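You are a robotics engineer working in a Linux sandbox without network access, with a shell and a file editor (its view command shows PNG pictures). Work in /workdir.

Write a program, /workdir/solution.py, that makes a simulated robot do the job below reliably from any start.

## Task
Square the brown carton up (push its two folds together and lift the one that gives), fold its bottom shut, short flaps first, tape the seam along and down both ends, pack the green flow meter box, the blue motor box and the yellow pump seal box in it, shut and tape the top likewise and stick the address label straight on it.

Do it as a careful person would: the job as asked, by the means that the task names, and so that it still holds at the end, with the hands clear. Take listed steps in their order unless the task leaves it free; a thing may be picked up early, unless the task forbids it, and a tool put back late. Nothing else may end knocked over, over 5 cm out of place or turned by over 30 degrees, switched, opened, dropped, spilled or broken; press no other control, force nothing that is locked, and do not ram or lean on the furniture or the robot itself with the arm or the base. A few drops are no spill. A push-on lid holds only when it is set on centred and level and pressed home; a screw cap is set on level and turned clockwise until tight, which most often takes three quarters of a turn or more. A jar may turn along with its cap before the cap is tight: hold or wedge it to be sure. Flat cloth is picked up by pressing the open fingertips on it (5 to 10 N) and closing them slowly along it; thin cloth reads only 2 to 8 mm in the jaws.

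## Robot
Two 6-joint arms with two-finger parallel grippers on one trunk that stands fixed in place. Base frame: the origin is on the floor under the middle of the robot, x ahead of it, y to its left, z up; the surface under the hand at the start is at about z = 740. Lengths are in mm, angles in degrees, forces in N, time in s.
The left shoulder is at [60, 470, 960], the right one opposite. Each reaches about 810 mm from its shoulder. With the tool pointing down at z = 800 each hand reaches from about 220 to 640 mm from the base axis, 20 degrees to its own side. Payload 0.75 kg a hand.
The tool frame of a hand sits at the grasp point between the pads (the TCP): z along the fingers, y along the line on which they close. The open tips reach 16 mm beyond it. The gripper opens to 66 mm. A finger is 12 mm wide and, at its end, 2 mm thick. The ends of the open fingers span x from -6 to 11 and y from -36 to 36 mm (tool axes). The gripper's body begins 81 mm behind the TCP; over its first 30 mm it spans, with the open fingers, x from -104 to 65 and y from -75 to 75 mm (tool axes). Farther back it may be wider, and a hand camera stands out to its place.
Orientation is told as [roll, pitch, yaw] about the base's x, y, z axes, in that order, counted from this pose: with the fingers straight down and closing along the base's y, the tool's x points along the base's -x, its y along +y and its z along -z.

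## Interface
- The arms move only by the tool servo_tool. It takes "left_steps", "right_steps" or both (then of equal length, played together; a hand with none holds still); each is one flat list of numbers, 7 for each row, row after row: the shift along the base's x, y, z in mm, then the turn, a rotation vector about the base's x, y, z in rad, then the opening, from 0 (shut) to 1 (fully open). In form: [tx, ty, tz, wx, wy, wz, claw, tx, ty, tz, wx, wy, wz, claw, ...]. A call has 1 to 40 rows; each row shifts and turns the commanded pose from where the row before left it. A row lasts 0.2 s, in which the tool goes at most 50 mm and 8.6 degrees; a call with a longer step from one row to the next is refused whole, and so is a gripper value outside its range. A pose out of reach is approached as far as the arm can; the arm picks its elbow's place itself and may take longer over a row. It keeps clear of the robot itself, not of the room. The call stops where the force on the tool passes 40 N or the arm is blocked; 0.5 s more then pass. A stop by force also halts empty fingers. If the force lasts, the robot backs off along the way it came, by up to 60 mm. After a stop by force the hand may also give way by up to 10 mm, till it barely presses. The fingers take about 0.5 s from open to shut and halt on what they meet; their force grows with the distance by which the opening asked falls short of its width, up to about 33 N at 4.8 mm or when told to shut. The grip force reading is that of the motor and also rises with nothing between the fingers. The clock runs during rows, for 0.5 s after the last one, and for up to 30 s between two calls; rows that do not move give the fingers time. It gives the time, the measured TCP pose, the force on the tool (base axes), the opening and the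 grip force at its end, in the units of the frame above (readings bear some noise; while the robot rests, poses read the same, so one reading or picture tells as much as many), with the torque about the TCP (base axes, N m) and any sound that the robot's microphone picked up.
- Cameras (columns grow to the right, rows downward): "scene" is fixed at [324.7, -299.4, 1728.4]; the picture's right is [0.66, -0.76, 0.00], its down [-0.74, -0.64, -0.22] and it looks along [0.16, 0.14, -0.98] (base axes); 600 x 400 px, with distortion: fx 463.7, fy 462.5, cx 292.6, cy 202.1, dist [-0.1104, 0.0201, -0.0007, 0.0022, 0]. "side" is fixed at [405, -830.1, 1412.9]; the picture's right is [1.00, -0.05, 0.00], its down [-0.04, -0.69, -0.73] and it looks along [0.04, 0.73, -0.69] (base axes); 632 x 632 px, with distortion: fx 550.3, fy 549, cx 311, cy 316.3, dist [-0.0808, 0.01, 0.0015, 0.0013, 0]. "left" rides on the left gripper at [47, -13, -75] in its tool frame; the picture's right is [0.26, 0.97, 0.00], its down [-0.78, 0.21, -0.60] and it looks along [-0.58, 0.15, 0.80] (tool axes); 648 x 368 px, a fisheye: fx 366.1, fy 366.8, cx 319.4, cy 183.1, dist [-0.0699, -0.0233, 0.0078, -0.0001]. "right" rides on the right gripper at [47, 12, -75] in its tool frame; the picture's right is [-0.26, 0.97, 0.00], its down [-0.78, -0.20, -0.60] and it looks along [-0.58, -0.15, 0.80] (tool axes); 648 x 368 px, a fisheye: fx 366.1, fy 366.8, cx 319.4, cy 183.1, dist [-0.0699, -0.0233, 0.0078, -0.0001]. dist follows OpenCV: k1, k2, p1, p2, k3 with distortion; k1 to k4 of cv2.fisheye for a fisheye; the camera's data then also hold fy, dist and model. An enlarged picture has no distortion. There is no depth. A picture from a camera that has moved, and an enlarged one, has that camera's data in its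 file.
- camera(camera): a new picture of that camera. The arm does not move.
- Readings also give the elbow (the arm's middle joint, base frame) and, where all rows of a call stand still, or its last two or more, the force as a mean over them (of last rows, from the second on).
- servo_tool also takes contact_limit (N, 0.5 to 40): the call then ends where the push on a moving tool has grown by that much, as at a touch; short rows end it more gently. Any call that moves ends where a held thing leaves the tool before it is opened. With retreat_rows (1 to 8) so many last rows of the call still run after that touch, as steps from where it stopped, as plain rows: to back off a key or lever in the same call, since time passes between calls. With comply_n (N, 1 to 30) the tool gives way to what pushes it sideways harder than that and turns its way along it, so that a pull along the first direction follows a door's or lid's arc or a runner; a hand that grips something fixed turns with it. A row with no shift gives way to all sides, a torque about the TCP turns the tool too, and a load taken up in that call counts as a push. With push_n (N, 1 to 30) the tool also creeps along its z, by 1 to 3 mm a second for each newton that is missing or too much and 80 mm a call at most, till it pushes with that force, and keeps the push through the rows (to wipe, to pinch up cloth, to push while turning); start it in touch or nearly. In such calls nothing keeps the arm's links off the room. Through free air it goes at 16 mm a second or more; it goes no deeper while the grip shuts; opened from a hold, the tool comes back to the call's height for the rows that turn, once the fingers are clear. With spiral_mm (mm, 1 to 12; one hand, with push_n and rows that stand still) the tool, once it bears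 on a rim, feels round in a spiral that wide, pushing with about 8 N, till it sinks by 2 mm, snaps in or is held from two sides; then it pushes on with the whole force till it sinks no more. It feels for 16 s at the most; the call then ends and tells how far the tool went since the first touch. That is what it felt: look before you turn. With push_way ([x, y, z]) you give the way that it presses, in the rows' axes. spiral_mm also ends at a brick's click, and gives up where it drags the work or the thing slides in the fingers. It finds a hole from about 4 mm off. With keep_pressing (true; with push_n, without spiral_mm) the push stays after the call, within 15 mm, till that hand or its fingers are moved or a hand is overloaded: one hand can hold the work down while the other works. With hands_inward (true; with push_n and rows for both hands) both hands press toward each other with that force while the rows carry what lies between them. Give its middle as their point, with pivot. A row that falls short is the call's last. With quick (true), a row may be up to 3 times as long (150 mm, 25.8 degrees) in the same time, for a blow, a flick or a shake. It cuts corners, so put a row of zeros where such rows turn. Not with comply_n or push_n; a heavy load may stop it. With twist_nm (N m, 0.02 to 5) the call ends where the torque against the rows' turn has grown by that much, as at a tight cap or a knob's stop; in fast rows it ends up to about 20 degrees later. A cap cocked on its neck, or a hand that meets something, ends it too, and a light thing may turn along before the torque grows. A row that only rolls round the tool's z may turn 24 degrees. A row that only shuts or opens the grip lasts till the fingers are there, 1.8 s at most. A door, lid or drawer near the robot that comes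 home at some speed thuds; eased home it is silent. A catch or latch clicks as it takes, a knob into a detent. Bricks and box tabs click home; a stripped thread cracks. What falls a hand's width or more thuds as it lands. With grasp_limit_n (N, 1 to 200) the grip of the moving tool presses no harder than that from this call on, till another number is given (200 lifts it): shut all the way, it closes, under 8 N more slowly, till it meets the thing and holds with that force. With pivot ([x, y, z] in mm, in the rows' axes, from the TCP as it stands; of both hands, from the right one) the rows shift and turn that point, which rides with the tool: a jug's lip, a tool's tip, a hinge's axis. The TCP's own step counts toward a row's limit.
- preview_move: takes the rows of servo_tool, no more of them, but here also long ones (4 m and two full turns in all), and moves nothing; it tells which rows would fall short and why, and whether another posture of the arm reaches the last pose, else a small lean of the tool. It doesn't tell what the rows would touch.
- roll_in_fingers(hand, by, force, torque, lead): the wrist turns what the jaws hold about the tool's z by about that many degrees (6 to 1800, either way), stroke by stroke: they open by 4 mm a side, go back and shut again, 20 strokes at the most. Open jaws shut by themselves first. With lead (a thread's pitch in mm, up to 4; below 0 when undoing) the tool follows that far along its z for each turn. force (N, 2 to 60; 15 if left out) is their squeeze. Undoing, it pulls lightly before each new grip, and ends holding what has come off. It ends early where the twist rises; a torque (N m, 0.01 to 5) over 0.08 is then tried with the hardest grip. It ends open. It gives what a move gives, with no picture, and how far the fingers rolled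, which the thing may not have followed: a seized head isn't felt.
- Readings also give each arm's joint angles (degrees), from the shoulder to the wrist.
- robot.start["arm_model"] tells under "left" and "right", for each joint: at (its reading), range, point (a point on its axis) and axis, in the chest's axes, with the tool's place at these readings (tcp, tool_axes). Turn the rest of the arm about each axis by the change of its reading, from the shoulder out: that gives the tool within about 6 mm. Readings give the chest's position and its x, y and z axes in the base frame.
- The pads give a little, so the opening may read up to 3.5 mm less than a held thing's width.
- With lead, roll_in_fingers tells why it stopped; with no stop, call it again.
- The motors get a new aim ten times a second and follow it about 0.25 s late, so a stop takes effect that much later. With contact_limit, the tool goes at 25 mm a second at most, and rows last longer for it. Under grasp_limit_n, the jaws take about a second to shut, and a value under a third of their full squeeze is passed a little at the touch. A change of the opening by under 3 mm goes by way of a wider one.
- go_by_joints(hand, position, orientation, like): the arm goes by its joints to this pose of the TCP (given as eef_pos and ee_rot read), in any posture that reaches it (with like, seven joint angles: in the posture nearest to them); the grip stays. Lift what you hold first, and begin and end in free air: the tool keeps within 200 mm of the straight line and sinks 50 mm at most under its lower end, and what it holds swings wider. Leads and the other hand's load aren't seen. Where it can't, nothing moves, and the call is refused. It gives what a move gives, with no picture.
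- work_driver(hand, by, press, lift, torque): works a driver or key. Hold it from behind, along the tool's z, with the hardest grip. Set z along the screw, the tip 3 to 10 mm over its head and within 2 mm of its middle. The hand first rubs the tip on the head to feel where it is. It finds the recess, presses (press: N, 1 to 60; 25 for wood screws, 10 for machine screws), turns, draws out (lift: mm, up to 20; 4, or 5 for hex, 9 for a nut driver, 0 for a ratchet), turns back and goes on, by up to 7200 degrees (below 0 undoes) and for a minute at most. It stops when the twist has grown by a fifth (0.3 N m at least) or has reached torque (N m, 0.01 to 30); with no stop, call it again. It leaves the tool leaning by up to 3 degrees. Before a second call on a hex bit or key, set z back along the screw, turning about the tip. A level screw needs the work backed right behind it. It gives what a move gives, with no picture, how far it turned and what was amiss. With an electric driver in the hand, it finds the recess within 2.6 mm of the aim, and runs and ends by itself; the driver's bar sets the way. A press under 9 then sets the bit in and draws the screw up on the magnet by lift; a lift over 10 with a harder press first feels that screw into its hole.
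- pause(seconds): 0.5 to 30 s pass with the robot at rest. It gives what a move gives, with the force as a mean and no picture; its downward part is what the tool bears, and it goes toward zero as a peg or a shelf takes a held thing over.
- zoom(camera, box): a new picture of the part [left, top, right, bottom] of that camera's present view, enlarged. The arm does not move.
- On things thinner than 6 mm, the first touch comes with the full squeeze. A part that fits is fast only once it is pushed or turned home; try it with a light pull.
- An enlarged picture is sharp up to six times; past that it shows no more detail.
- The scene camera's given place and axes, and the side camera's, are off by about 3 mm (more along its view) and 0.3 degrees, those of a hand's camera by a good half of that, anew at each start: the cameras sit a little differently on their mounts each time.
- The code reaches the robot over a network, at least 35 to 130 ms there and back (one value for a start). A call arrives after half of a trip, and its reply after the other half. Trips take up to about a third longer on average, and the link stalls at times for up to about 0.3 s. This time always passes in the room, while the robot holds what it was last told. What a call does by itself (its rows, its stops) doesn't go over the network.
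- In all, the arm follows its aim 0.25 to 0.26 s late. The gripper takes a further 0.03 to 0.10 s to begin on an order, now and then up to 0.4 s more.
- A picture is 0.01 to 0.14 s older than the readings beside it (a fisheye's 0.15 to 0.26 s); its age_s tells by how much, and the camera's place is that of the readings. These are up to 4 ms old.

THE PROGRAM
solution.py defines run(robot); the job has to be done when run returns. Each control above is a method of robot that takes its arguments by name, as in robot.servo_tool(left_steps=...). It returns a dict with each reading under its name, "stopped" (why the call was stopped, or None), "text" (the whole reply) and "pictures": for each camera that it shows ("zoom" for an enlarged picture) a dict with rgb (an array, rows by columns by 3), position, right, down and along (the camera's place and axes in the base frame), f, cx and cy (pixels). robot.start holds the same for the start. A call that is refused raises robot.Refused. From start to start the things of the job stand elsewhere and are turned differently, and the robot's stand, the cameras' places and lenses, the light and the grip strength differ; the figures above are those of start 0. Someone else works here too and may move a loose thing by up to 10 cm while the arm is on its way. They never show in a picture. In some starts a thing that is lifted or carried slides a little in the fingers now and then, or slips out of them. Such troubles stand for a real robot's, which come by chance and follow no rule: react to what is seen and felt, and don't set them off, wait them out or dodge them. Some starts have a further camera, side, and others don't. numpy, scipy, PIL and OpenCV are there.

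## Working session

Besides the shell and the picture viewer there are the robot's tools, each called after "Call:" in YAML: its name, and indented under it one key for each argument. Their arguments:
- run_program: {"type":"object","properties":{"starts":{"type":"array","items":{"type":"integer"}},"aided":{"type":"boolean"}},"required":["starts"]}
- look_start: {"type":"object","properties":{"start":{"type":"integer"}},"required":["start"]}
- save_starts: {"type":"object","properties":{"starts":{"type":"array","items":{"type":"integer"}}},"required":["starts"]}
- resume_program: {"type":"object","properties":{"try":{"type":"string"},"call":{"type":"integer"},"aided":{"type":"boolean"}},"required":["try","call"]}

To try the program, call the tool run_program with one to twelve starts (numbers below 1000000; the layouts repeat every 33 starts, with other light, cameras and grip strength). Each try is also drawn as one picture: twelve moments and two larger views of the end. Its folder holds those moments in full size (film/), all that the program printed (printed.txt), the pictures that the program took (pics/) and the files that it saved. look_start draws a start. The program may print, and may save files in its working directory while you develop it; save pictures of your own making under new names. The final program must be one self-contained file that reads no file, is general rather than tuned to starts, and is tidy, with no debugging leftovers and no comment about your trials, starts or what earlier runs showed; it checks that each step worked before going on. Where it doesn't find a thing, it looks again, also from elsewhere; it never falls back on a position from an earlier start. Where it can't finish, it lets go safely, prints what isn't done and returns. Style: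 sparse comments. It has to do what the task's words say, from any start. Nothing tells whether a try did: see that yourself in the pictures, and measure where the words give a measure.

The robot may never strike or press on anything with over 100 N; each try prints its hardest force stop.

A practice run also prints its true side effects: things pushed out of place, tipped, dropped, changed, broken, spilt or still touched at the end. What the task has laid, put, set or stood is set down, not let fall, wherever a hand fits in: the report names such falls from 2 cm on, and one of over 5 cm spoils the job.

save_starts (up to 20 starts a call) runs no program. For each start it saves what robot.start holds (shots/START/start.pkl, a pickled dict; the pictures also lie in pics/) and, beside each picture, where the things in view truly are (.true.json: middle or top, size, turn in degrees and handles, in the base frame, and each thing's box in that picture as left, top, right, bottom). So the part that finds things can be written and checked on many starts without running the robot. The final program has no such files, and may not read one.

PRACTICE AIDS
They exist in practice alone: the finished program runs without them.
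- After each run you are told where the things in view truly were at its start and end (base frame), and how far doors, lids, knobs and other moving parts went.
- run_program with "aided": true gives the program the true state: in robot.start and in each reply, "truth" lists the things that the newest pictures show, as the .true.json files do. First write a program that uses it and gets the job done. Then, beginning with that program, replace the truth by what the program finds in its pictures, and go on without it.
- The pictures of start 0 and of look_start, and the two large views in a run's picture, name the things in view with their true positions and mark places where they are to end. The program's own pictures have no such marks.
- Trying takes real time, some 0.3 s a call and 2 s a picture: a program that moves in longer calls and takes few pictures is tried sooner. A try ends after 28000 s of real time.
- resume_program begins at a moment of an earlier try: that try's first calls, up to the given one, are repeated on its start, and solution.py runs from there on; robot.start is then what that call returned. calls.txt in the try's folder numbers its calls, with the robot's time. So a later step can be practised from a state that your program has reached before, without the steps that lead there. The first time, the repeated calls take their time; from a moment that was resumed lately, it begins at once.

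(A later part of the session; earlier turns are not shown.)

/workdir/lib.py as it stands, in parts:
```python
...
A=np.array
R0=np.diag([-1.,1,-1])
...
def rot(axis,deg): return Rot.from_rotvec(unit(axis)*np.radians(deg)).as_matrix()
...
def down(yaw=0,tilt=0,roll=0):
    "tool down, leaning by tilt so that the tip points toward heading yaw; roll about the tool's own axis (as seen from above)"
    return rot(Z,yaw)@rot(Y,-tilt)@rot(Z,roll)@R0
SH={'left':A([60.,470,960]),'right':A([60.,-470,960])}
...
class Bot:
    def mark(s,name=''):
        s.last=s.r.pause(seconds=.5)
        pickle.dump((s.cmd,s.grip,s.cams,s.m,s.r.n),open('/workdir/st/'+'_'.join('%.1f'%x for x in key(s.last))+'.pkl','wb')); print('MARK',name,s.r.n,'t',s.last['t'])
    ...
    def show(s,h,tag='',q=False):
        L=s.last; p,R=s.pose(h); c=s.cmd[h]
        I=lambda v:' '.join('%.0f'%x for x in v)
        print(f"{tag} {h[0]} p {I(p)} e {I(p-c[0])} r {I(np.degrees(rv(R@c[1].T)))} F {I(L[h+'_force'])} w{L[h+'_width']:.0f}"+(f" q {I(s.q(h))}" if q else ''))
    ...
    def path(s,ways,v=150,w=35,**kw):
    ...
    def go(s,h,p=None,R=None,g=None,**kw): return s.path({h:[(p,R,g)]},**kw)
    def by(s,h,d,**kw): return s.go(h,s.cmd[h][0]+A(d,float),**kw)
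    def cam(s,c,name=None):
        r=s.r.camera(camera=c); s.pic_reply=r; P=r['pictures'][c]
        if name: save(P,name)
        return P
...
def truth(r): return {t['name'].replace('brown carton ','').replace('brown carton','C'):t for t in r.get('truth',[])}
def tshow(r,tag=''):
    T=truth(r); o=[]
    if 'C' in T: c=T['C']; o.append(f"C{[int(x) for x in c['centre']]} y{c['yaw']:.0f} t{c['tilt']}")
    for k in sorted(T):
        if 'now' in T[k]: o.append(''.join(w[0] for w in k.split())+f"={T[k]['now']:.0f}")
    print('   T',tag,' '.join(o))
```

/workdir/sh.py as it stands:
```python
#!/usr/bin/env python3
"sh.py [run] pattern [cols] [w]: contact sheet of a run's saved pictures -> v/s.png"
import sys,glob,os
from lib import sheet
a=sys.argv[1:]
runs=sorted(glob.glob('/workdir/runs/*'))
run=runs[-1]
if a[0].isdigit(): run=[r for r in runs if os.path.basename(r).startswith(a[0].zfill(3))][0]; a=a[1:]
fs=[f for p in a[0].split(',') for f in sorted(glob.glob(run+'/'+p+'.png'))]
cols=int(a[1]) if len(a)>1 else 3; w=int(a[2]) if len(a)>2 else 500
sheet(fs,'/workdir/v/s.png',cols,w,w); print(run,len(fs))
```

Call:
run_program:
  starts: [5]
  aided: true

```text
start 5: the program ran to its end; ended at 24 s after 18 calls; force stops 0; side effects: pk carton right is still touched; pk carton back is still touched; pk carton left is still touched; picture: runs/007_start5/film.png
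truly, at the start (base frame, mm): brown carton middle [380.0, -180.0, 742.0], turned -90.0 degrees; green flow meter box middle [337.0, 102.0, 759.0], turned -162.0 degrees; brown carton inside top [335.0, -180.0, 823.0], turned -90.0 degrees; blue motor box middle [365.0, 189.0, 760.0], turned -115.0 degrees; yellow pump seal box middle [535.0, -29.0, 754.0], turned -147.0 degrees; address label middle [468.0, 110.0, 815.0], turned -90.0 degrees; brown carton back wall middle [380.0, -340.0, 751.0], turned to 178.0 degrees (shut 90.0, open 0.0); brown carton back top flap middle [471.0, -340.0, 751.0], turned to 0.0 degrees (shut 90.0, open 0.0); brown carton back bottom flap middle [289.0, -340.0, 751.0], turned to 0.0 degrees (shut 90.0, open 0.0); label feeder middle [501.0, 110.0, 777.0], turned -90.0 degrees; brown carton left wall middle [380.0, -155.0, 748.0], turned to 2.0 degrees (shut 90.0, open 0.0); brown carton front top flap middle [471.0, -180.0, 742.0], turned to 0.0 degrees (shut 90.0, open 0.0); brown carton left top flap middle [467.0, -155.0, 748.0], turned to 0.0 degrees (shut 90.0, open 0.0); brown carton front bottom flap middle [289.0, -180.0, 742.0], turned to 0.0 degrees (shut 90.0, open 0.0); brown carton left bottom flap middle [293.0, -155.0, 748.0], turned to 0.0 degrees (shut 90.0, open 0.0); red tape gun middle [399.0, -616.0, 769.0], turned 10.0 degrees
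truly, at the end (base frame, mm): brown carton middle [400.0, -172.0, 742.0], turned -93.0 degrees; green flow meter box middle [337.0, 102.0, 759.0], turned -162.0 degrees; brown carton inside top [356.0, -169.0, 823.0], turned -93.0 degrees; blue motor box middle [365.0, 189.0, 760.0], turned -115.0 degrees; yellow pump seal box middle [535.0, -28.0, 754.0], turned -146.0 degrees; address label middle [468.0, 110.0, 815.0], turned -90.0 degrees; brown carton left wall middle [406.0, -83.0, 822.0], turned to 77.0 degrees (shut 90.0, open 0.0); brown carton right wall middle [393.0, -296.0, 821.0], turned to 77.0 degrees (shut 90.0, open 0.0); brown carton left bottom flap middle [318.0, -78.0, 822.0], turned to 0.0 degrees (shut 90.0, open 0.0); brown carton back wall middle [398.0, -208.0, 901.0], turned to 103.0 degrees (shut 90.0, open 0.0); brown carton left top flap middle [493.0, -88.0, 822.0], turned to 0.0 degrees (shut 90.0, open 0.0); brown carton right top flap middle [480.0, -302.0, 821.0], turned to -0.0 degrees (shut 90.0, open 0.0); brown carton right bottom flap middle [306.0, -291.0, 821.0], turned to -0.0 degrees (shut 90.0, open 0.0); brown carton back top flap middle [489.0, -213.0, 901.0], turned to 0.0 degrees (shut 90.0, open 0.0); brown carton front bottom flap middle [309.0, -166.0, 742.0], turned to 0.0 degrees (shut 90.0, open 0.0); brown carton back bottom flap middle [307.0, -202.0, 901.0], turned to 0.0 degrees (shut 90.0, open 0.0)
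truly, parts that move: brown carton back wall turns from 90 (shut) to 0 (open) degrees: 178 at the start, 103 to 178 on the way, 103 at the end; brown carton back top flap turns from 90 (shut) to 0 (open) degrees: 0 at the start, 0 to 0 on the way, 0 at the end; brown carton back bottom flap turns from 90 (shut) to 0 (open) degrees: 0 at the start, 0 to 0 on the way, 0 at the end; brown carton left wall turns from 90 (shut) to 0 (open) degrees: 2 at the start, 2 to 77 on the way, 77 at the end; brown carton front top flap turns from 90 (shut) to 0 (open) degrees: 0 at the start, 0 to 0.4 on the way, 0.4 at the end; brown carton left top flap turns from 90 (shut) to 0 (open) degrees: 0 at the start, 0 to 0 on the way, 0 at the end; brown carton front bottom flap turns from 90 (shut) to 0 (open) degrees: 0 at the start, 0 to 0 on the way, 0 at the end; brown carton left bottom flap turns from 90 (shut) to 0 (open) degrees: 0 at the start, 0 to 0 on the way, 0 at the end
touch l p 376 -52 760 e -4 3 0 r 0 2 -1 F 3 -6 -3 w66
touch r p 376 -464 756 e -4 1 0 r 1 1 1 F 0 0 -6 w66
 l p 381 -63 761 e 1 9 4 r 0 2 -0 F -11 18 7 w66
 r p 380 -454 756 e 0 -9 0 r 0 1 -0 F 6 -8 -6 w66
   T  C[382, -179, 742] y-91 t0 bbf=0 btf=0 bw=178 fbf=0 ftf=0 lbf=0 ltf=0 lw=2
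MARK a 6 t 10.2
5 l p 382 -63 761 e 2 9 5 r 0 2 -0 F -10 17 7 w66
 r p 383 -453 765 e 3 -16 -0 r -0 0 -1 F 4 -11 -8 w66
   T  C[382, -179, 743] y-91 t1 bbf=0 btf=0 bw=178 fbf=0 ftf=0 lbf=0 ltf=0 lw=2
10 l p 383 -62 761 e 3 10 5 r 1 2 -0 F -9 17 8 w66
 r p 383 -452 779 e 3 -17 0 r -0 0 -1 F 4 -11 -7 w66
   T  C[383, -178, 747] y-91 t3 bbf=0 btf=0 bw=178 fbf=0 ftf=0 lbf=0 ltf=0 lw=2
20 l p 383 -62 761 e 3 10 4 r 1 2 -0 F -8 14 8 w66
 r p 384 -449 806 e 4 -21 0 r -0 0 -1 F 5 -14 -5 w66
   T  C[383, -177, 755] y-91 t7 bbf=0 btf=0 bw=178 fbf=0 ftf=0 lbf=0 ltf=0 lw=2
30 l p 384 -61 761 e 4 11 4 r 1 2 -0 F -6 13 9 w66
 r p 384 -444 831 e 4 -28 0 r -1 0 -2 F 0 -17 -3 w66
   T  C[383, -176, 762] y-92 t11 bbf=0 btf=0 bw=178 fbf=0 ftf=0 lbf=0 ltf=0 lw=2
45 l p 387 -58 761 e 7 14 4 r 1 2 -0 F -5 15 10 w66
 r p 386 -432 864 e 6 -42 -0 r -2 -1 -3 F -3 -25 1 w66
   T  C[386, -170, 772] y-92 t17 bbf=0 btf=0 bw=178 fbf=0 ftf=0 lbf=0 ltf=0 lw=2
60 l p 390 -58 761 e 10 14 5 r 1 1 0 F -5 13 8 w66
 r p 384 -370 892 e 4 -13 2 r 0 0 -1 F 1 -6 -0 w66
   T  C[388, -177, 742] y-92 t0 bbf=0 btf=0 bw=119 fbf=0 ftf=0 lbf=0 ltf=0 lw=61
75 l p 390 -58 760 e 10 14 3 r 1 1 0 F -4 12 6 w66
 r p 386 -333 908 e 6 -14 2 r 0 1 -1 F -2 -8 1 w66
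   T  C[388, -178, 742] y-92 t0 bbf=0 btf=0 bw=104 fbf=0 lbf=0 ltf=0 lw=76 rbf=-0 rtf=-0 rw=76
90 l p 404 -49 760 e 24 23 3 r 1 1 1 F -3 19 6 w66
 r p 395 -323 909 e 15 -46 -2 r -2 0 -3 F -8 -28 3 w66
   T  C[400, -172, 742] y-93 t0 bbf=0 btf=0 bw=103 fbf=0 lbf=0 ltf=0 lw=77 rbf=-0 rtf=-0 rw=77
MARK b 18 t 24.0
```

```bash
cd /workdir; python3 sh.py 'a*' 3 480
```

```text
/workdir/runs/007_start5 3
```

View /workdir/v/s.png

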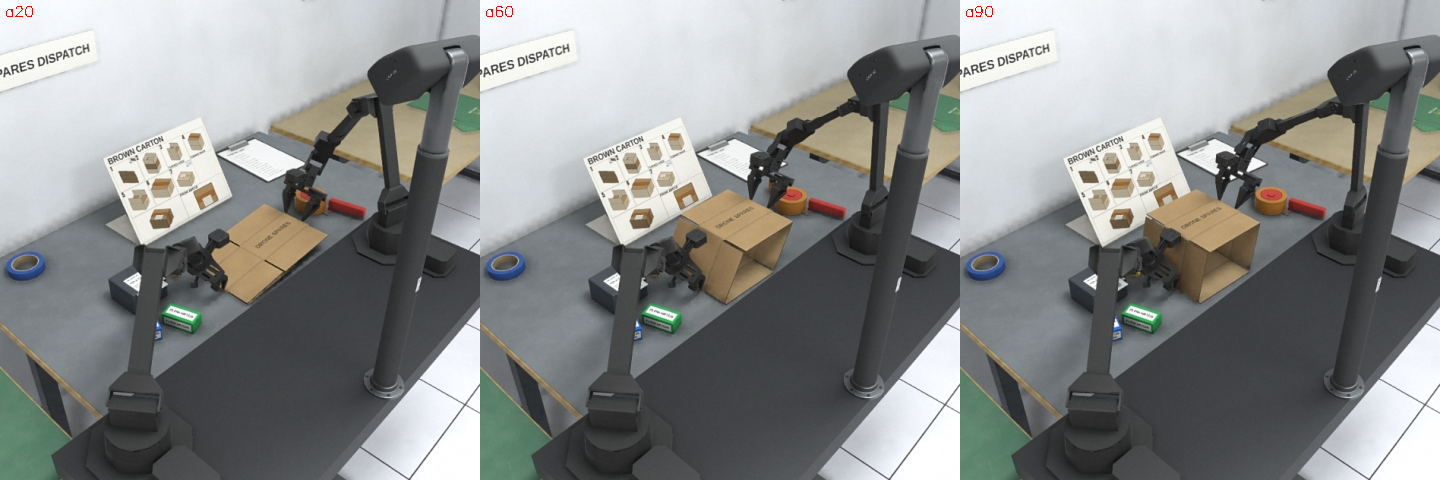

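```bash
cd /workdir; cat > solution.py <<'E'
import sys; sys.path.insert(0,'/workdir')
from lib import *
def run(robot):
    b=Bot(robot); b.cam('side')
    b.by('right',[0,-50,0],v=60); tshow(b.last)
    b.by('right',[0,-40,-10],v=60); tshow(b.last)
    b.by('right',[0,-40,-10],v=60); tshow(b.last)
    b.by('left',[0,20,10],v=60); tshow(b.last)
    b.last=b.r.pause(seconds=10); tshow(b.last,'10s')
    b.cam('side','a0')
    b.mark('c')
E
```

```text
(no output)
```

Call:
resume_program:
  try: "007_start5"
  call: 18
  aided: true

```text
start 5: the program ran to its end; ended at 42 s after 8 calls; force stops 0; side effects: none; picture: runs/008_start5/film.png
truly, at the start (base frame, mm): brown carton middle [380.0, -180.0, 742.0], turned -90.0 degrees; green flow meter box middle [337.0, 102.0, 759.0], turned -162.0 degrees; brown carton inside top [335.0, -180.0, 823.0], turned -90.0 degrees; blue motor box middle [365.0, 189.0, 760.0], turned -115.0 degrees; yellow pump seal box middle [535.0, -29.0, 754.0], turned -147.0 degrees; address label middle [468.0, 110.0, 815.0], turned -90.0 degrees; brown carton back wall middle [380.0, -340.0, 751.0], turned to 178.0 degrees (shut 90.0, open 0.0); brown carton back top flap middle [471.0, -340.0, 751.0], turned to 0.0 degrees (shut 90.0, open 0.0); brown carton back bottom flap middle [289.0, -340.0, 751.0], turned to 0.0 degrees (shut 90.0, open 0.0); label feeder middle [501.0, 110.0, 777.0], turned -90.0 degrees; brown carton left wall middle [380.0, -155.0, 748.0], turned to 2.0 degrees (shut 90.0, open 0.0); brown carton front top flap middle [471.0, -180.0, 742.0], turned to 0.0 degrees (shut 90.0, open 0.0); brown carton left top flap middle [467.0, -155.0, 748.0], turned to 0.0 degrees (shut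 90.0, open 0.0); brown carton front bottom flap middle [289.0, -180.0, 742.0], turned to 0.0 degrees (shut 90.0, open 0.0); brown carton left bottom flap middle [293.0, -155.0, 748.0], turned to 0.0 degrees (shut 90.0, open 0.0); red tape gun middle [399.0, -616.0, 769.0], turned 10.0 degrees
truly, at the end (base frame, mm): brown carton middle [391.0, -186.0, 742.0], turned -90.0 degrees; green flow meter box middle [337.0, 102.0, 759.0], turned -162.0 degrees; brown carton inside top [346.0, -186.0, 823.0], turned -90.0 degrees; blue motor box middle [365.0, 189.0, 760.0], turned -115.0 degrees; yellow pump seal box middle [536.0, -24.0, 754.0], turned -149.0 degrees; address label middle [468.0, 110.0, 815.0], turned -90.0 degrees; brown carton left wall middle [391.0, -152.0, 781.0], turned to 26.4 degrees (shut 90.0, open 0.0); brown carton back wall middle [391.0, -329.0, 817.0], turned to 153.6 degrees (shut 90.0, open 0.0); brown carton left bottom flap middle [303.0, -152.0, 781.0], turned to 0.0 degrees (shut 90.0, open 0.0); brown carton right wall middle [391.0, -364.0, 778.0], turned to 26.4 degrees (shut 90.0, open 0.0); brown carton back bottom flap middle [299.0, -329.0, 817.0], turned to 0.0 degrees (shut 90.0, open 0.0); brown carton back top flap middle [482.0, -330.0, 817.0], turned to 0.0 degrees (shut 90.0, open 0.0); brown carton left top flap middle [478.0, -152.0, 781.0], turned to 0.1 degrees (shut 90.0, open 0.0); brown carton right bottom flap middle [303.0, -364.0, 778.0], turned to -0.0 degrees (shut 90.0, open 0.0); brown carton front bottom flap middle [299.0, -186.0, 742.0], turned to 0.0 degrees (shut 90.0, open 0.0); brown carton right top flap middle [478.0, -364.0, 778.0], turned to -0.0 degrees (shut 90.0, open 0.0)
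truly, parts that move: brown carton back wall turns from 90 (shut) to 0 (open) degrees: 178 at the start, 103 to 178 on the way, 153.6 at the end; brown carton back top flap turns from 90 (shut) to 0 (open) degrees: 0 at the start, 0 to 0 on the way, 0 at the end; brown carton back bottom flap turns from 90 (shut) to 0 (open) degrees: 0 at the start, 0 to 0 on the way, 0 at the end; brown carton left wall turns from 90 (shut) to 0 (open) degrees: 2 at the start, 2 to 77 on the way, 26.4 at the end; brown carton front top flap turns from 90 (shut) to 0 (open) degrees: 0 at the start, 0 to 0.4 on the way, 0.3 at the end; brown carton left top flap turns from 90 (shut) to 0 (open) degrees: 0 at the start, 0 to 0.1 on the way, 0.1 at the end; brown carton front bottom flap turns from 90 (shut) to 0 (open) degrees: 0 at the start, 0 to 0 on the way, 0 at the end; brown carton left bottom flap turns from 90 (shut) to 0 (open) degrees: 0 at the start, 0 to 0 on the way, 0 at the end
state mismatch 0.9000000000000412
   T  C[392, -181, 742] y-90 t0 bbf=0 btf=0 bw=103 fbf=0 ftf=0 lbf=0 ltf=0 lw=77 rbf=-0 rw=77
   T  C[391, -186, 742] y-90 t0 bbf=0 btf=0 bw=148 fbf=0 ftf=0 lbf=0 ltf=0 lw=32 rbf=-0 rw=32
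   T  C[391, -186, 742] y-90 t0 bbf=0 btf=0 bw=154 fbf=0 ftf=0 lbf=0 ltf=0 lw=26 rbf=-0 rw=26
   T  C[391, -186, 742] y-90 t0 bbf=0 btf=0 bw=154 fbf=0 ftf=0 lbf=0 ltf=0 lw=26 rbf=-0 rw=26
   T 10s C[391, -186, 742] y-90 t0 bbf=0 btf=0 bw=154 fbf=0 ftf=0 lbf=0 ltf=0 lw=26 rbf=-0 rw=26
MARK c 26 t 41.5
```

```bash
cd /workdir
cat > solution.py <<'E'
import sys; sys.path.insert(0,'/workdir')
from lib import *
def run(robot):
    b=Bot(robot)
    RL=down(-90,42)
    def RR(t): return rot(X,t)@R0
    def tcp(tip,t): R=RR(t); return A(tip,float)-16*R[:,2]+33*R[:,1]
    b.path({'left':[([370,-52,850],RL,1),([370,-52,775],)],'right':[(tcp([380,-462,830],25),RR(25),1),(tcp([380,-462,760],25),)]})
    for h in SH:
        b.by(h,[0,0,-40],contact_limit=5,v=25); b.show(h,'touch')
    z0=b.cmd['right'][0][2]-tcp([0,0,0],25)[2]; print(z0)
    L=b.cmd['left'][0]+[0,-22,-3]
    b.path({'left':[(L,)],'right':[(tcp([380,-420,z0+2],25),)]},v=30); b.show('left'); b.show('right')
    b.cam('side','a00'); tshow(b.pic_reply)
    def arc(th,t,below,sq):
        a=np.radians(th); return (tcp([380,-285-160*np.cos(a)+sq,z0+6+160*np.sin(a)-below],t),RR(t))
    for th,t,below,sq in ((5,25,8,32),(10,25,10,32),(20,25,12,25),(40,15,15,15),(60,0,15,10),(75,-12,15,5),(85,-15,28,3)):
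        b.go('right',*arc(th,t,below,sq),v=40); b.show('left',th); b.show('right'); tshow(b.last)
    b.cam('side','a01')
    b.mark('a')
    b.by('left',[0,40,60]); b.by('left',[0,80,100]); tshow(b.last)
    for th in (100,115,130):
        b.go('right',*arc(th,-15,30,3),v=40); b.show('right'); tshow(b.last)
    b.cam('side','a02')
    b.mark('b')
    for th,below in ((115,22),(100,15),(90,8),(80,8),(70,8)):
        b.go('right',*arc(th,-10,below,0),v=40); b.show('right'); tshow(b.last)
    b.by('right',[0,0,60]); tshow(b.last)
    b.cam('side','a03')
    b.mark('c')
E
```

```text
(no output)
```

Call:
run_program:
  starts: [5]
  aided: true

```text
start 5: the program ran to its end; ended at 46 s after 29 calls; force stops 1, the hardest at 40 N; side effects: none; picture: runs/009_start5/film.png
truly, at the start (base frame, mm): brown carton middle [380.0, -180.0, 742.0], turned -90.0 degrees; green flow meter box middle [337.0, 102.0, 759.0], turned -162.0 degrees; brown carton inside top [335.0, -180.0, 823.0], turned -90.0 degrees; blue motor box middle [365.0, 189.0, 760.0], turned -115.0 degrees; yellow pump seal box middle [535.0, -29.0, 754.0], turned -147.0 degrees; address label middle [468.0, 110.0, 815.0], turned -90.0 degrees; brown carton back wall middle [380.0, -340.0, 751.0], turned to 178.0 degrees (shut 90.0, open 0.0); brown carton back top flap middle [471.0, -340.0, 751.0], turned to 0.0 degrees (shut 90.0, open 0.0); brown carton back bottom flap middle [289.0, -340.0, 751.0], turned to 0.0 degrees (shut 90.0, open 0.0); label feeder middle [501.0, 110.0, 777.0], turned -90.0 degrees; brown carton left wall middle [380.0, -155.0, 748.0], turned to 2.0 degrees (shut 90.0, open 0.0); brown carton front top flap middle [471.0, -180.0,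 742.0], turned to 0.0 degrees (shut 90.0, open 0.0); brown carton left top flap middle [467.0, -155.0, 748.0], turned to 0.0 degrees (shut 90.0, open 0.0); brown carton front bottom flap middle [289.0, -180.0, 742.0], turned to 0.0 degrees (shut 90.0, open 0.0); brown carton left bottom flap middle [293.0, -155.0, 748.0], turned to 0.0 degrees (shut 90.0, open 0.0); red tape gun middle [399.0, -616.0, 769.0], turned 10.0 degrees
truly, at the end (base frame, mm): brown carton middle [405.0, -156.0, 742.0], turned -94.0 degrees; green flow meter box middle [337.0, 102.0, 759.0], turned -162.0 degrees; brown carton inside top [360.0, -153.0, 824.0], turned -94.0 degrees; blue motor box middle [365.0, 189.0, 760.0], turned -115.0 degrees; yellow pump seal box middle [539.0, -16.0, 754.0], turned -150.0 degrees; address label middle [468.0, 110.0, 815.0], turned -90.0 degrees; label feeder middle [501.0, 110.0, 777.0], turned -90.0 degrees; brown carton back wall middle [395.0, -315.0, 751.0], turned to 178.0 degrees (shut 90.0, open 0.0); brown carton back bottom flap middle [304.0, -309.0, 751.0], turned to 0.5 degrees (shut 90.0, open 0.0); brown carton right bottom flap middle [306.0, -335.0, 745.0], turned to -0.1 degrees (shut 90.0, open 0.0); brown carton back top flap middle [486.0, -321.0, 751.0], turned to 0.4 degrees (shut 90.0, open 0.0); brown carton left wall middle [406.0, -130.0, 749.0], turned to 2.0 degrees (shut 90.0, open 0.0); brown carton front bottom flap middle [314.0, -150.0, 742.0], turned to -0.2 degrees (shut 90.0, open 0.0); brown carton left bottom flap middle [319.0, -125.0, 748.0], turned to 0.6 degrees (shut 90.0, open 0.0); brown carton front top flap middle [496.0, -161.0, 742.0], turned to 0.1 degrees (shut 90.0, open 0.0); brown carton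 left top flap middle [494.0, -136.0, 748.0], turned to 0.3 degrees (shut 90.0, open 0.0)
truly, parts that move: brown carton back wall turns from 90 (shut) to 0 (open) degrees: 178 at the start, 178 to 178 on the way, 178 at the end; brown carton back top flap turns from 90 (shut) to 0 (open) degrees: 0 at the start, 0 to 0.4 on the way, 0.4 at the end; brown carton back bottom flap turns from 90 (shut) to 0 (open) degrees: 0 at the start, 0 to 0.5 on the way, 0.5 at the end; brown carton left wall turns from 90 (shut) to 0 (open) degrees: 2 at the start, 2 to 2.1 on the way, 2 at the end; brown carton front top flap turns from 90 (shut) to 0 (open) degrees: 0 at the start, 0 to 0.1 on the way, 0.1 at the end; brown carton left top flap turns from 90 (shut) to 0 (open) degrees: 0 at the start, 0 to 0.3 on the way, 0.3 at the end; brown carton front bottom flap turns from 90 (shut) to 0 (open) degrees: 0 at the start, -0.5 to 0 on the way, -0.2 at the end; brown carton left bottom flap turns from 90 (shut) to 0 (open) degrees: 0 at the start, 0 to 0.7 on the way, 0.6 at the end
 e 3 -22 -5 r -1 -1 -3 F -1 -13 -6 w66
   T  C[391, -173, 754] y-92 t7 bbf=0 btf=0 bw=178 fbf=0 ftf=0 lbf=0 ltf=0 lw=2 rbf=-0
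40 l p 383 -56 761 e 13 18 4 r 1 2 1 F -6 17 11 w66
 r p 386 -397 853 e 6 -32 -4 r -1 -1 -3 F -0 -18 -2 w66
   T  C[392, -170, 767] y-92 t14 bbf=0 btf=0 bw=178 fbf=-0 ftf=0 lbf=0 ltf=0 lw=2 rbf=-0
60 l p 384 -55 761 e 14 19 4 r 1 2 1 F -6 20 13 w66
 r p 394 -378 886 e 14 -56 1 r -4 -1 -4 F -7 -32 7 w66
   T  C[393, -166, 779] y-92 t21 bbf=0 btf=0 bw=178 fbf=-0 ftf=0 lbf=0 ltf=0 lw=2 rbf=-0
STOP stopped in row 3 (right hand): the arm was blocked (hand on something outside); the commanded pose is now the measured one
75 l p 384 -54 762 e 14 20 4 r 1 2 1 F -2 4 2 w66
 r p 397 -378 885 e 0 0 0 r 0 0 0 F 9 3 -2 w66
   T  C[394, -165, 779] y-92 t21 bbf=0 btf=0 bw=178 fbf=-0 ftf=0 lbf=0 ltf=0 lw=2 rbf=-0
STOP stopped in row 12 (right hand): the force on the tool passed its limit at 40 N (the readings are from after the stop); the commanded pose is now the measured one
85 l p 396 -42 762 e 26 32 4 r 2 2 1 F -4 6 2 w66
 r p 409 -357 899 e 0 0 0 r 0 0 0 F 6 2 2 w66
   T  C[406, -151, 784] y-92 t24 bbf=0 btf=0 bw=178 fbf=-0 ftf=0 lbf=1 ltf=0 lw=2 rbf=-0
MARK a 14 t 23.0
   T  C[405, -156, 743] y-94 t0 bbf=0 btf=0 bw=178 fbf=-0 ftf=-0 lbf=1 ltf=0 lw=2
 r p 378 -224 880 e -2 -6 0 r -0 0 0 F -7 -7 -1 w66
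   T  C[405, -156, 742] y-94 t0 bbf=0 btf=0 bw=178 fbf=-0 ftf=0 lbf=1 ltf=0 lw=2
 r p 378 -184 866 e -2 -6 -1 r -0 0 0 F -7 -8 0 w66
   T  C[405, -156, 742] y-94 t0 bbf=0 btf=0 bw=178 fbf=-0 ftf=0 lbf=1 ltf=0 lw=2
 r p 378 -150 845 e -2 -7 -0 r -0 0 0 F -7 -9 1 w66
   T  C[405, -156, 742] y-94 t0 bbf=0 btf=0 bw=178 fbf=-0 ftf=0 lbf=1 ltf=0 lw=2
MARK b 21 t 35.0
 r p 378 -183 872 e -2 -1 -6 r -1 1 -0 F 8 9 -2 w66
   T  C[405, -156, 742] y-94 t0 bbf=0 btf=0 bw=178 fbf=-0 ftf=0 lbf=1 ltf=0 lw=2 rbf=-0
 r p 377 -222 893 e -3 0 -5 r -0 1 -0 F 8 8 -2 w66
   T  C[405, -156, 742] y-94 t0 bbf=0 btf=0 bw=178 fbf=-0 ftf=0 lbf=1 ltf=0 lw=2 rbf=-0
 r p 378 -249 904 e -2 1 -3 r -0 1 -0 F 8 7 -1 w66
   T  C[405, -156, 742] y-94 t0 bbf=0 btf=0 bw=178 fbf=-0 ftf=0 lbf=1 ltf=0 lw=2 rbf=-0
 r p 378 -276 902 e -2 1 -3 r -0 1 -0 F 8 7 -2 w66
   T  C[405, -156, 742] y-94 t0 bbf=0 btf=0 bw=178 fbf=-0 ftf=0 lbf=1 ltf=0 lw=2 rbf=-0
 r p 378 -303 896 e -2 1 -2 r 0 1 -0 F 8 5 -2 w66
   T  C[405, -156, 742] y-94 t0 bbf=0 btf=0 bw=178 fbf=-0 ftf=0 lbf=1 ltf=0 lw=2 rbf=-0
   T  C[405, -156, 742] y-94 t0 bbf=0 btf=0 bw=178 fbf=-0 ftf=0 lbf=1 ltf=0 lw=2 rbf=-0
MARK c 29 t 45.5
```

```bash
cd /workdir; python3 sh.py 'a*' 4 400; head -22 runs/009*/printed.txt
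```

```text
/workdir/runs/009_start5 4
touch l p 365 -47 760 e -5 5 0 r 0 2 -1 F -2 2 1 w66
touch r p 380 -439 768 e 0 0 0 r 0 -1 -0 F 0 -0 -1 w66
739.4526727699705
 l p 376 -61 761 e 6 13 4 r 1 2 0 F -10 18 9 w66
 r p 382 -416 768 e 2 -20 -2 r -1 -1 -2 F 3 -14 3 w66
   T  C[386, -178, 742] y-91 t0 bbf=0 btf=0 bw=178 fbf=0 ftf=0 lbf=0 ltf=0 lw=2 rbf=-0
5 l p 382 -58 762 e 12 16 4 r 1 2 1 F -8 20 10 w66
 r p 385 -412 774 e 5 -23 -6 r -1 -1 -3 F 6 -14 -8 w66
   T  C[392, -174, 744] y-92 t1 bbf=0 btf=0 bw=178 fbf=0 ftf=0 lbf=0 ltf=0 lw=2 rbf=-0
10 l p 382 -58 762 e 12 16 4 r 1 2 1 F -9 18 10 w66
 r p 385 -412 787 e 5 -24 -5 r -1 -1 -3 F 5 -14 -8 w66
   T  C[392, -173, 747] y-92 t3 bbf=0 btf=0 bw=178 fbf=0 ftf=0 lbf=0 ltf=0 lw=2 rbf=-0
20 l p 382 -57 762 e 12 17 4 r 1 2 1 F -7 17 10 w66
 r p 383 -409 811 e 3 -22 -5 r -1 -1 -3 F -1 -13 -6 w66
   T  C[391, -173, 754] y-92 t7 bbf=0 btf=0 bw=178 fbf=0 ftf=0 lbf=0 ltf=0 lw=2 rbf=-0
40 l p 383 -56 761 e 13 18 4 r 1 2 1 F -6 17 11 w66
 r p 386 -397 853 e 6 -32 -4 r -1 -1 -3 F -0 -18 -2 w66
   T  C[392, -170, 767] y-92 t14 bbf=0 btf=0 bw=178 fbf=-0 ftf=0 lbf=0 ltf=0 lw=2 rbf=-0
60 l p 384 -55 761 e 14 19 4 r 1 2 1 F -6 20 13 w66
 r p 394 -378 886 e 14 -56 1 r -4 -1 -4 F -7 -32 7 w66
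   T  C[393, -166, 779] y-92 t21 bbf=0 btf=0 bw=178 fbf=-0 ftf=0 lbf=0 ltf=0 lw=2 rbf=-0
STOP stopped in row 3 (right hand): the arm was blocked (hand on something outside); the commanded pose is now the measured one
```

View /workdir/v/s.png

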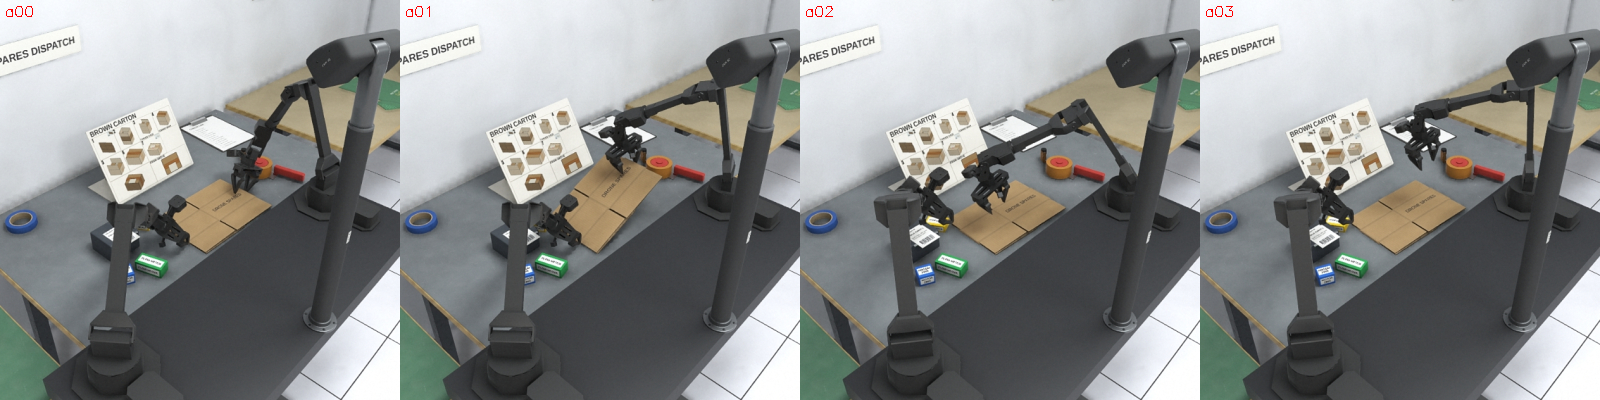

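```bash
cd /workdir
cat > solution.py <<'E'
import sys; sys.path.insert(0,'/workdir')
from lib import *
def run(robot):
    b=Bot(robot); b.cam('side')
    def tcp(tip,R): return A(tip,float)-16*R[:,2]
    for tl,gl,tr,gr,dz in ((17,0,45,0,0),(17,0,30,0,0),(17,0,20,0,0),(30,0,45,0,0),(10,0,45,0,0),(17,1,45,1,0),(25,1,40,1,0),(17,0,30,0,4),(17,0,30,0,8)):
        T=truth(b.last if 'truth' in b.last else b.pic_reply); c=A(T['C']['centre']); u=rot(Z,T['C']['yaw'])@X; yaw=T['C']['yaw']
        a=c-105*u; e=c+265*u
        RL=down(yaw,tl); RR=down(yaw+180,tr)
        pl=tcp(a-u*20,RL); pr=tcp(e+u*20,RR)
        b.path({'left':[(pl+[0,0,45],RL,gl),(pl+[0,0,20],)],'right':[(pr+[0,0,45],RR,gr),(pr+[0,0,20],)]})
        for h in SH: b.by(h,[0,0,-40],contact_limit=5,v=25)
        L=b.cmd['left'][0]+[0,0,-4]; R=b.cmd['right'][0]+[0,0,dz]
        b.path({'left':[(L+u*25,)],'right':[(R-u*25,)]},v=30)
        out=[]
        for sl,sr,up in ((28,34,10),(31,42,12),(34,50,14)):
            b.path({'left':[(L+u*sl,)],'right':[(R-u*sr+[0,0,up],)]},v=30)
            T=truth(b.last); out.append('%.0fN %.1f t%d'%(A(b.last['right_force'])@u,T['left wall']['now'],T['C']['tilt']))
            if T['left wall']['now']>3.5: break
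        print(tl,gl,tr,gr,dz,out)
        b.path({'left':[(L,)],'right':[(R,)]},v=60)
E
```

```text
(no output)
```

Call:
run_program:
  starts: [5]
  aided: true

```text
start 5: the program ran to its end; ended at 103 s after 72 calls; force stops 0; side effects: none; picture: runs/010_start5/film.png
truly, at the start (base frame, mm): brown carton middle [380.0, -180.0, 742.0], turned -90.0 degrees; green flow meter box middle [337.0, 102.0, 759.0], turned -162.0 degrees; brown carton inside top [335.0, -180.0, 823.0], turned -90.0 degrees; blue motor box middle [365.0, 189.0, 760.0], turned -115.0 degrees; yellow pump seal box middle [535.0, -29.0, 754.0], turned -147.0 degrees; address label middle [468.0, 110.0, 815.0], turned -90.0 degrees; brown carton back wall middle [380.0, -340.0, 751.0], turned to 178.0 degrees (shut 90.0, open 0.0); brown carton back top flap middle [471.0, -340.0, 751.0], turned to 0.0 degrees (shut 90.0, open 0.0); brown carton back bottom flap middle [289.0, -340.0, 751.0], turned to 0.0 degrees (shut 90.0, open 0.0); label feeder middle [501.0, 110.0, 777.0], turned -90.0 degrees; brown carton left wall middle [380.0, -155.0, 748.0], turned to 2.0 degrees (shut 90.0, open 0.0); brown carton front top flap middle [471.0, -180.0, 742.0], turned to 0.0 degrees (shut 90.0, open 0.0); brown carton left top flap middle [467.0, -155.0, 748.0], turned to 0.0 degrees (shut 90.0, open 0.0); brown carton front bottom flap middle [289.0, -180.0, 742.0], turned to 0.0 degrees (shut 90.0, open 0.0); brown carton left bottom flap middle [293.0, -155.0, 748.0], turned to 0.0 degrees (shut 90.0, open 0.0); red tape gun middle [399.0, -616.0, 769.0], turned 10.0 degrees
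truly, at the end (base frame, mm): brown carton middle [391.0, -191.0, 742.0], turned -93.0 degrees; green flow meter box middle [337.0, 102.0, 759.0], turned -162.0 degrees; brown carton inside top [346.0, -188.0, 823.0], turned -93.0 degrees; blue motor box middle [365.0, 189.0, 760.0], turned -115.0 degrees; yellow pump seal box middle [535.0, -29.0, 754.0], turned -147.0 degrees; address label middle [468.0, 110.0, 815.0], turned -90.0 degrees; brown carton right wall middle [381.0, -376.0, 745.0], turned to 2.0 degrees (shut 90.0, open 0.0); brown carton left wall middle [392.0, -166.0, 748.0], turned to 2.0 degrees (shut 90.0, open 0.0); red tape gun middle [417.0, -624.0, 769.0], turned 1.0 degrees; brown carton left bottom flap middle [305.0, -161.0, 748.0], turned to 0.0 degrees (shut 90.0, open 0.0); brown carton right top flap middle [468.0, -380.0, 745.0], turned to -0.0 degrees (shut 90.0, open 0.0); brown carton back wall middle [382.0, -350.0, 751.0], turned to 178.0 degrees (shut 90.0, open 0.0); brown carton right bottom flap middle [294.0, -371.0, 745.0], turned to -0.0 degrees (shut 90.0, open 0.0); brown carton left top flap middle [479.0, -170.0, 748.0], turned to 0.0 degrees (shut 90.0, open 0.0); brown carton front bottom flap middle [299.0, -186.0, 742.0], turned to 0.0 degrees (shut 90.0, open 0.0); brown carton back top flap middle [474.0, -355.0, 751.0], turned to 0.0 degrees (shut 90.0, open 0.0)
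truly, parts that move: brown carton back wall turns from 90 (shut) to 0 (open) degrees: 178 at the start, 175.7 to 178 on the way, 178 at the end; brown carton back top flap turns from 90 (shut) to 0 (open) degrees: 0 at the start, 0 to 0 on the way, 0 at the end; brown carton back bottom flap turns from 90 (shut) to 0 (open) degrees: 0 at the start, 0 to 0 on the way, 0 at the end; brown carton left wall turns from 90 (shut) to 0 (open) degrees: 2 at the start, 2 to 4.3 on the way, 2 at the end; brown carton front top flap turns from 90 (shut) to 0 (open) degrees: 0 at the start, 0 to 0 on the way, 0 at the end; brown carton left top flap turns from 90 (shut) to 0 (open) degrees: 0 at the start, 0 to 0 on the way, 0 at the end; brown carton front bottom flap turns from 90 (shut) to 0 (open) degrees: 0 at the start, 0 to 0 on the way, 0 at the end; brown carton left bottom flap turns from 90 (shut) to 0 (open) degrees: 0 at the start, 0 to 0 on the way, 0 at the end
17 0 45 0 0 ['2N 2.0 t0', '3N 2.0 t0', '4N 2.0 t0']
17 0 30 0 0 ['9N 2.0 t1', '13N 4.3 t0']
17 0 20 0 0 ['8N 2.0 t1', '13N 2.0 t1', '16N 2.0 t2']
30 0 45 0 0 ['3N 2.0 t0', '3N 2.0 t0', '3N 2.0 t0']
10 0 45 0 0 ['3N 2.0 t0', '3N 2.0 t0', '4N 2.0 t0']
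17 1 45 1 0 ['4N 2.0 t0', '5N 2.0 t0', '4N 2.0 t0']
25 1 40 1 0 ['3N 2.0 t0', '3N 2.0 t0', '3N 2.0 t0']
17 0 30 0 4 ['2N 2.0 t0', '2N 2.0 t0', '3N 2.0 t0']
17 0 30 0 8 ['3N 2.0 t0', '3N 2.0 t0', '3N 2.0 t0']
```

```bash
cd /workdir
cat > solution.py <<'E'
import sys; sys.path.insert(0,'/workdir')
from lib import *
def run(robot):
    b=Bot(robot); b.cam('side')
    def tcp(tip,R): return A(tip,float)-16*R[:,2]
    def geo():
        T=truth(b.last if 'truth' in b.last else b.pic_reply); c=A(T['C']['centre']); c[2]=740; yaw=T['C']['yaw']
        return c,rot(Z,yaw)@X,yaw,T['left wall']['now']
    c,u,yaw,th=geo()
    RL=down(yaw,17); RR=down(yaw+180,26)
    pl=tcp(c-125*u,RL); pr=tcp(c+285*u,RR)
    b.path({'left':[(pl+[0,0,65],RL,0),(pl+[0,0,20],)],'right':[(pr+[0,0,65],RR,0),(pr+[0,0,20],)]})
    for h in SH: b.by(h,[0,0,-40],contact_limit=5,v=25)
    L=b.cmd['left'][0]+[0,0,-4]; R=b.cmd['right'][0]+[0,0,-3]
    b.path({'left':[(L+u*25,)],'right':[(R-u*28,)]},v=30)
    for sl,sr,up in ((30,40,15),(34,50,30),(36,60,45),(38,70,60),(38,78,70)):
        b.path({'left':[(L+u*sl,)],'right':[(R-u*sr+[0,0,up],)]},v=30); b.show('right'); 
        if geo()[3]>4: break
    tshow(b.last)
    def arc(th,sq): a=np.radians(th); return R-u*(20+160*(1-np.cos(a))+sq)+Z*160*np.sin(a)
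    for th in (40,55):
        b.path({'left':[(L+u*26,down(yaw,17+th*.3))],'right':[(arc(th,10),)]},v=60); tshow(b.last)
    b.path({'right':[(arc(40,0),),(arc(20,-10),),(arc(10,-30),)]},v=60); tshow(b.last)
    b.mark('a')
    c,u,yaw,th=geo()
    def RH(t): return rot(Z,yaw+90)@rot(X,t)@R0
    def hook(th,t,below,sq):
        a=np.radians(th); R=RH(t); return c+u*(105+160*np.cos(a)-sq)+Z*(4+160*np.sin(a)-below)-16*R[:,2]+33*R[:,1],R
    b.by('right',u*10+Z*70)
    p,R=hook(th,20,0,-25); b.path({'right':[(p+Z*40,R,1),(p-Z*15,)],'left':[(L+u*26,down(yaw,42)),(None,)]})
    for th,t,below,sq in ((th,20,15,12),(40,10,15,10),(60,0,15,10),(75,-12,15,8),(85,-15,28,6)):
        b.go('right',*hook(th,t,below,sq),v=50); b.show('right',th); tshow(b.last)
    b.cam('side','a01')
    b.mark('a')
    b.by('left',[0,40,60]); b.by('left',[0,80,100]); tshow(b.last)
    for th in (100,115,130):
        b.go('right',*hook(th,-15,30,6),v=40); b.show('right'); tshow(b.last)
    b.cam('side','a02')
    b.mark('b')
    for th,below in ((115,22),(100,15),(90,8),(80,8),(70,8)):
        b.go('right',*hook(th,-10,below,0),v=40); tshow(b.last)
    b.by('right',[0,0,60]); tshow(b.last)
    b.cam('side','a03')
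    b.mark('c')
E
sed -i 's/if .now. in T\[k\]: o.append/if "now" in T[k] and (abs(T[k]["now"])>1 and k not in("back wall",) or k=="left wall"): o.append/' lib.py
```

```text
(no output)
```

Call:
run_program:
  starts: [5]
  aided: true

```text
start 5: the program ran to its end; ended at 55 s after 35 calls; force stops 0; side effects: none; picture: runs/011_start5/film.png
truly, at the start (base frame, mm): brown carton middle [380.0, -180.0, 742.0], turned -90.0 degrees; green flow meter box middle [337.0, 102.0, 759.0], turned -162.0 degrees; brown carton inside top [335.0, -180.0, 823.0], turned -90.0 degrees; blue motor box middle [365.0, 189.0, 760.0], turned -115.0 degrees; yellow pump seal box middle [535.0, -29.0, 754.0], turned -147.0 degrees; address label middle [468.0, 110.0, 815.0], turned -90.0 degrees; brown carton back wall middle [380.0, -340.0, 751.0], turned to 178.0 degrees (shut 90.0, open 0.0); brown carton back top flap middle [471.0, -340.0, 751.0], turned to 0.0 degrees (shut 90.0, open 0.0); brown carton back bottom flap middle [289.0, -340.0, 751.0], turned to 0.0 degrees (shut 90.0, open 0.0); label feeder middle [501.0, 110.0, 777.0], turned -90.0 degrees; brown carton left wall middle [380.0, -155.0, 748.0], turned to 2.0 degrees (shut 90.0, open 0.0); brown carton front top flap middle [471.0, -180.0, 742.0], turned to 0.0 degrees (shut 90.0, open 0.0); brown carton left top flap middle [467.0, -155.0, 748.0], turned to 0.0 degrees (shut 90.0, open 0.0); brown carton front bottom flap middle [289.0, -180.0, 742.0], turned to 0.0 degrees (shut 90.0, open 0.0); brown carton left bottom flap middle [293.0, -155.0, 748.0], turned to 0.0 degrees (shut 90.0, open 0.0); red tape gun middle [399.0, -616.0, 769.0], turned 10.0 degrees
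truly, at the end (base frame, mm): brown carton middle [381.0, -193.0, 742.0], turned -89.0 degrees; green flow meter box middle [337.0, 102.0, 759.0], turned -162.0 degrees; brown carton inside top [336.0, -194.0, 823.0], turned -89.0 degrees; blue motor box middle [365.0, 189.0, 760.0], turned -115.0 degrees; yellow pump seal box middle [535.0, -29.0, 754.0], turned -147.0 degrees; address label middle [468.0, 110.0, 815.0], turned -90.0 degrees; brown carton back wall middle [383.0, -350.0, 780.0], turned to 167.8 degrees (shut 90.0, open 0.0); brown carton back bottom flap middle [292.0, -351.0, 780.0], turned to 0.0 degrees (shut 90.0, open 0.0); label feeder middle [501.0, 110.0, 777.0], turned -90.0 degrees; brown carton back top flap middle [475.0, -348.0, 780.0], turned to 0.0 degrees (shut 90.0, open 0.0); brown carton right bottom flap middle [296.0, -378.0, 759.0], turned to -0.0 degrees (shut 90.0, open 0.0); brown carton left wall middle [380.0, -166.0, 763.0], turned to 12.2 degrees (shut 90.0, open 0.0); brown carton left bottom flap middle [293.0, -168.0, 763.0], turned to 0.0 degrees (shut 90.0, open 0.0); brown carton front bottom flap middle [290.0, -195.0, 742.0], turned to 0.0 degrees (shut 90.0, open 0.0); brown carton left top flap middle [468.0, -165.0, 763.0], turned to 0.0 degrees (shut 90.0, open 0.0); brown carton front top flap middle [472.0, -192.0, 742.0], turned to 0.1 degrees (shut 90.0, open 0.0)
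truly, parts that move: brown carton back wall turns from 90 (shut) to 0 (open) degrees: 178 at the start, 124.4 to 178 on the way, 167.8 at the end; brown carton back top flap turns from 90 (shut) to 0 (open) degrees: 0 at the start, 0 to 0 on the way, 0 at the end; brown carton back bottom flap turns from 90 (shut) to 0 (open) degrees: 0 at the start, 0 to 0 on the way, 0 at the end; brown carton left wall turns from 90 (shut) to 0 (open) degrees: 2 at the start, 2 to 55.7 on the way, 12.2 at the end; brown carton front top flap turns from 90 (shut) to 0 (open) degrees: 0 at the start, 0 to 0.1 on the way, 0.1 at the end; brown carton left top flap turns from 90 (shut) to 0 (open) degrees: 0 at the start, 0 to 0 on the way, 0 at the end; brown carton front bottom flap turns from 90 (shut) to 0 (open) degrees: 0 at the start, 0 to 0 on the way, 0 at the end; brown carton left bottom flap turns from 90 (shut) to 0 (open) degrees: 0 at the start, 0 to 0 on the way, 0 at the end
 r p 380 -451 764 e 0 -19 -4 r 0 1 -2 F 6 -12 -8 w0
 r p 383 -449 780 e 3 -27 -3 r -0 0 -3 F 5 -17 -6 w0
   T  C[385, -178, 742] y-91 t0 lw=9
   T  C[385, -178, 743] y-91 t1 lw=39
   T  C[385, -178, 744] y-91 t1 lw=56
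   T  C[374, -191, 743] y-88 t1 lw=17
MARK a 11 t 20.7
16.6 r p 381 -424 801 e -1 -12 -0 r 0 -0 -1 F 6 -8 -1 w66
   T  C[381, -191, 744] y-89 t1 lw=16
40 r p 378 -395 852 e -2 -16 -2 r 0 -0 -2 F -1 -12 -1 w66
   T  C[380, -190, 745] y-91 t1 lw=37
60 r p 384 -354 891 e 5 -21 7 r 0 -1 -2 F -3 -12 11 w66
   T  C[384, -185, 744] y-91 t1 lw=54
75 r p 372 -298 892 e -5 -4 -0 r 0 0 0 F -7 -5 -1 w66
   T  C[381, -193, 742] y-89 t0 lw=12
85 r p 371 -273 881 e -5 -5 -1 r 0 0 0 F -7 -6 -0 w66
   T  C[381, -193, 742] y-89 t0 lw=12
MARK a 20 t 34.9
   T  C[381, -193, 742] y-89 t0 lw=12
 r p 372 -232 878 e -4 -5 -1 r -0 -0 0 F -6 -8 -0 w66
   T  C[381, -193, 742] y-89 t0 lw=12
 r p 371 -193 865 e -3 -6 -1 r -0 -0 0 F -6 -8 0 w66
   T  C[381, -193, 742] y-89 t0 lw=12
 r p 370 -158 842 e -3 -7 -1 r -0 -0 0 F -6 -9 1 w66
   T  C[381, -193, 742] y-89 t0 lw=12
MARK b 27 t 44.5
   T  C[381, -193, 742] y-89 t0 lw=12
   T  C[381, -193, 742] y-89 t0 lw=12
   T  C[381, -193, 742] y-89 t0 lw=12
   T  C[381, -193, 742] y-89 t0 lw=12
   T  C[381, -193, 742] y-89 t0 lw=12
   T  C[381, -193, 742] y-89 t0 lw=12
MARK c 35 t 54.9
```

```bash
cd /workdir; python3 sh.py 'a*' 3 450
```

```text
/workdir/runs/011_start5 3
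```

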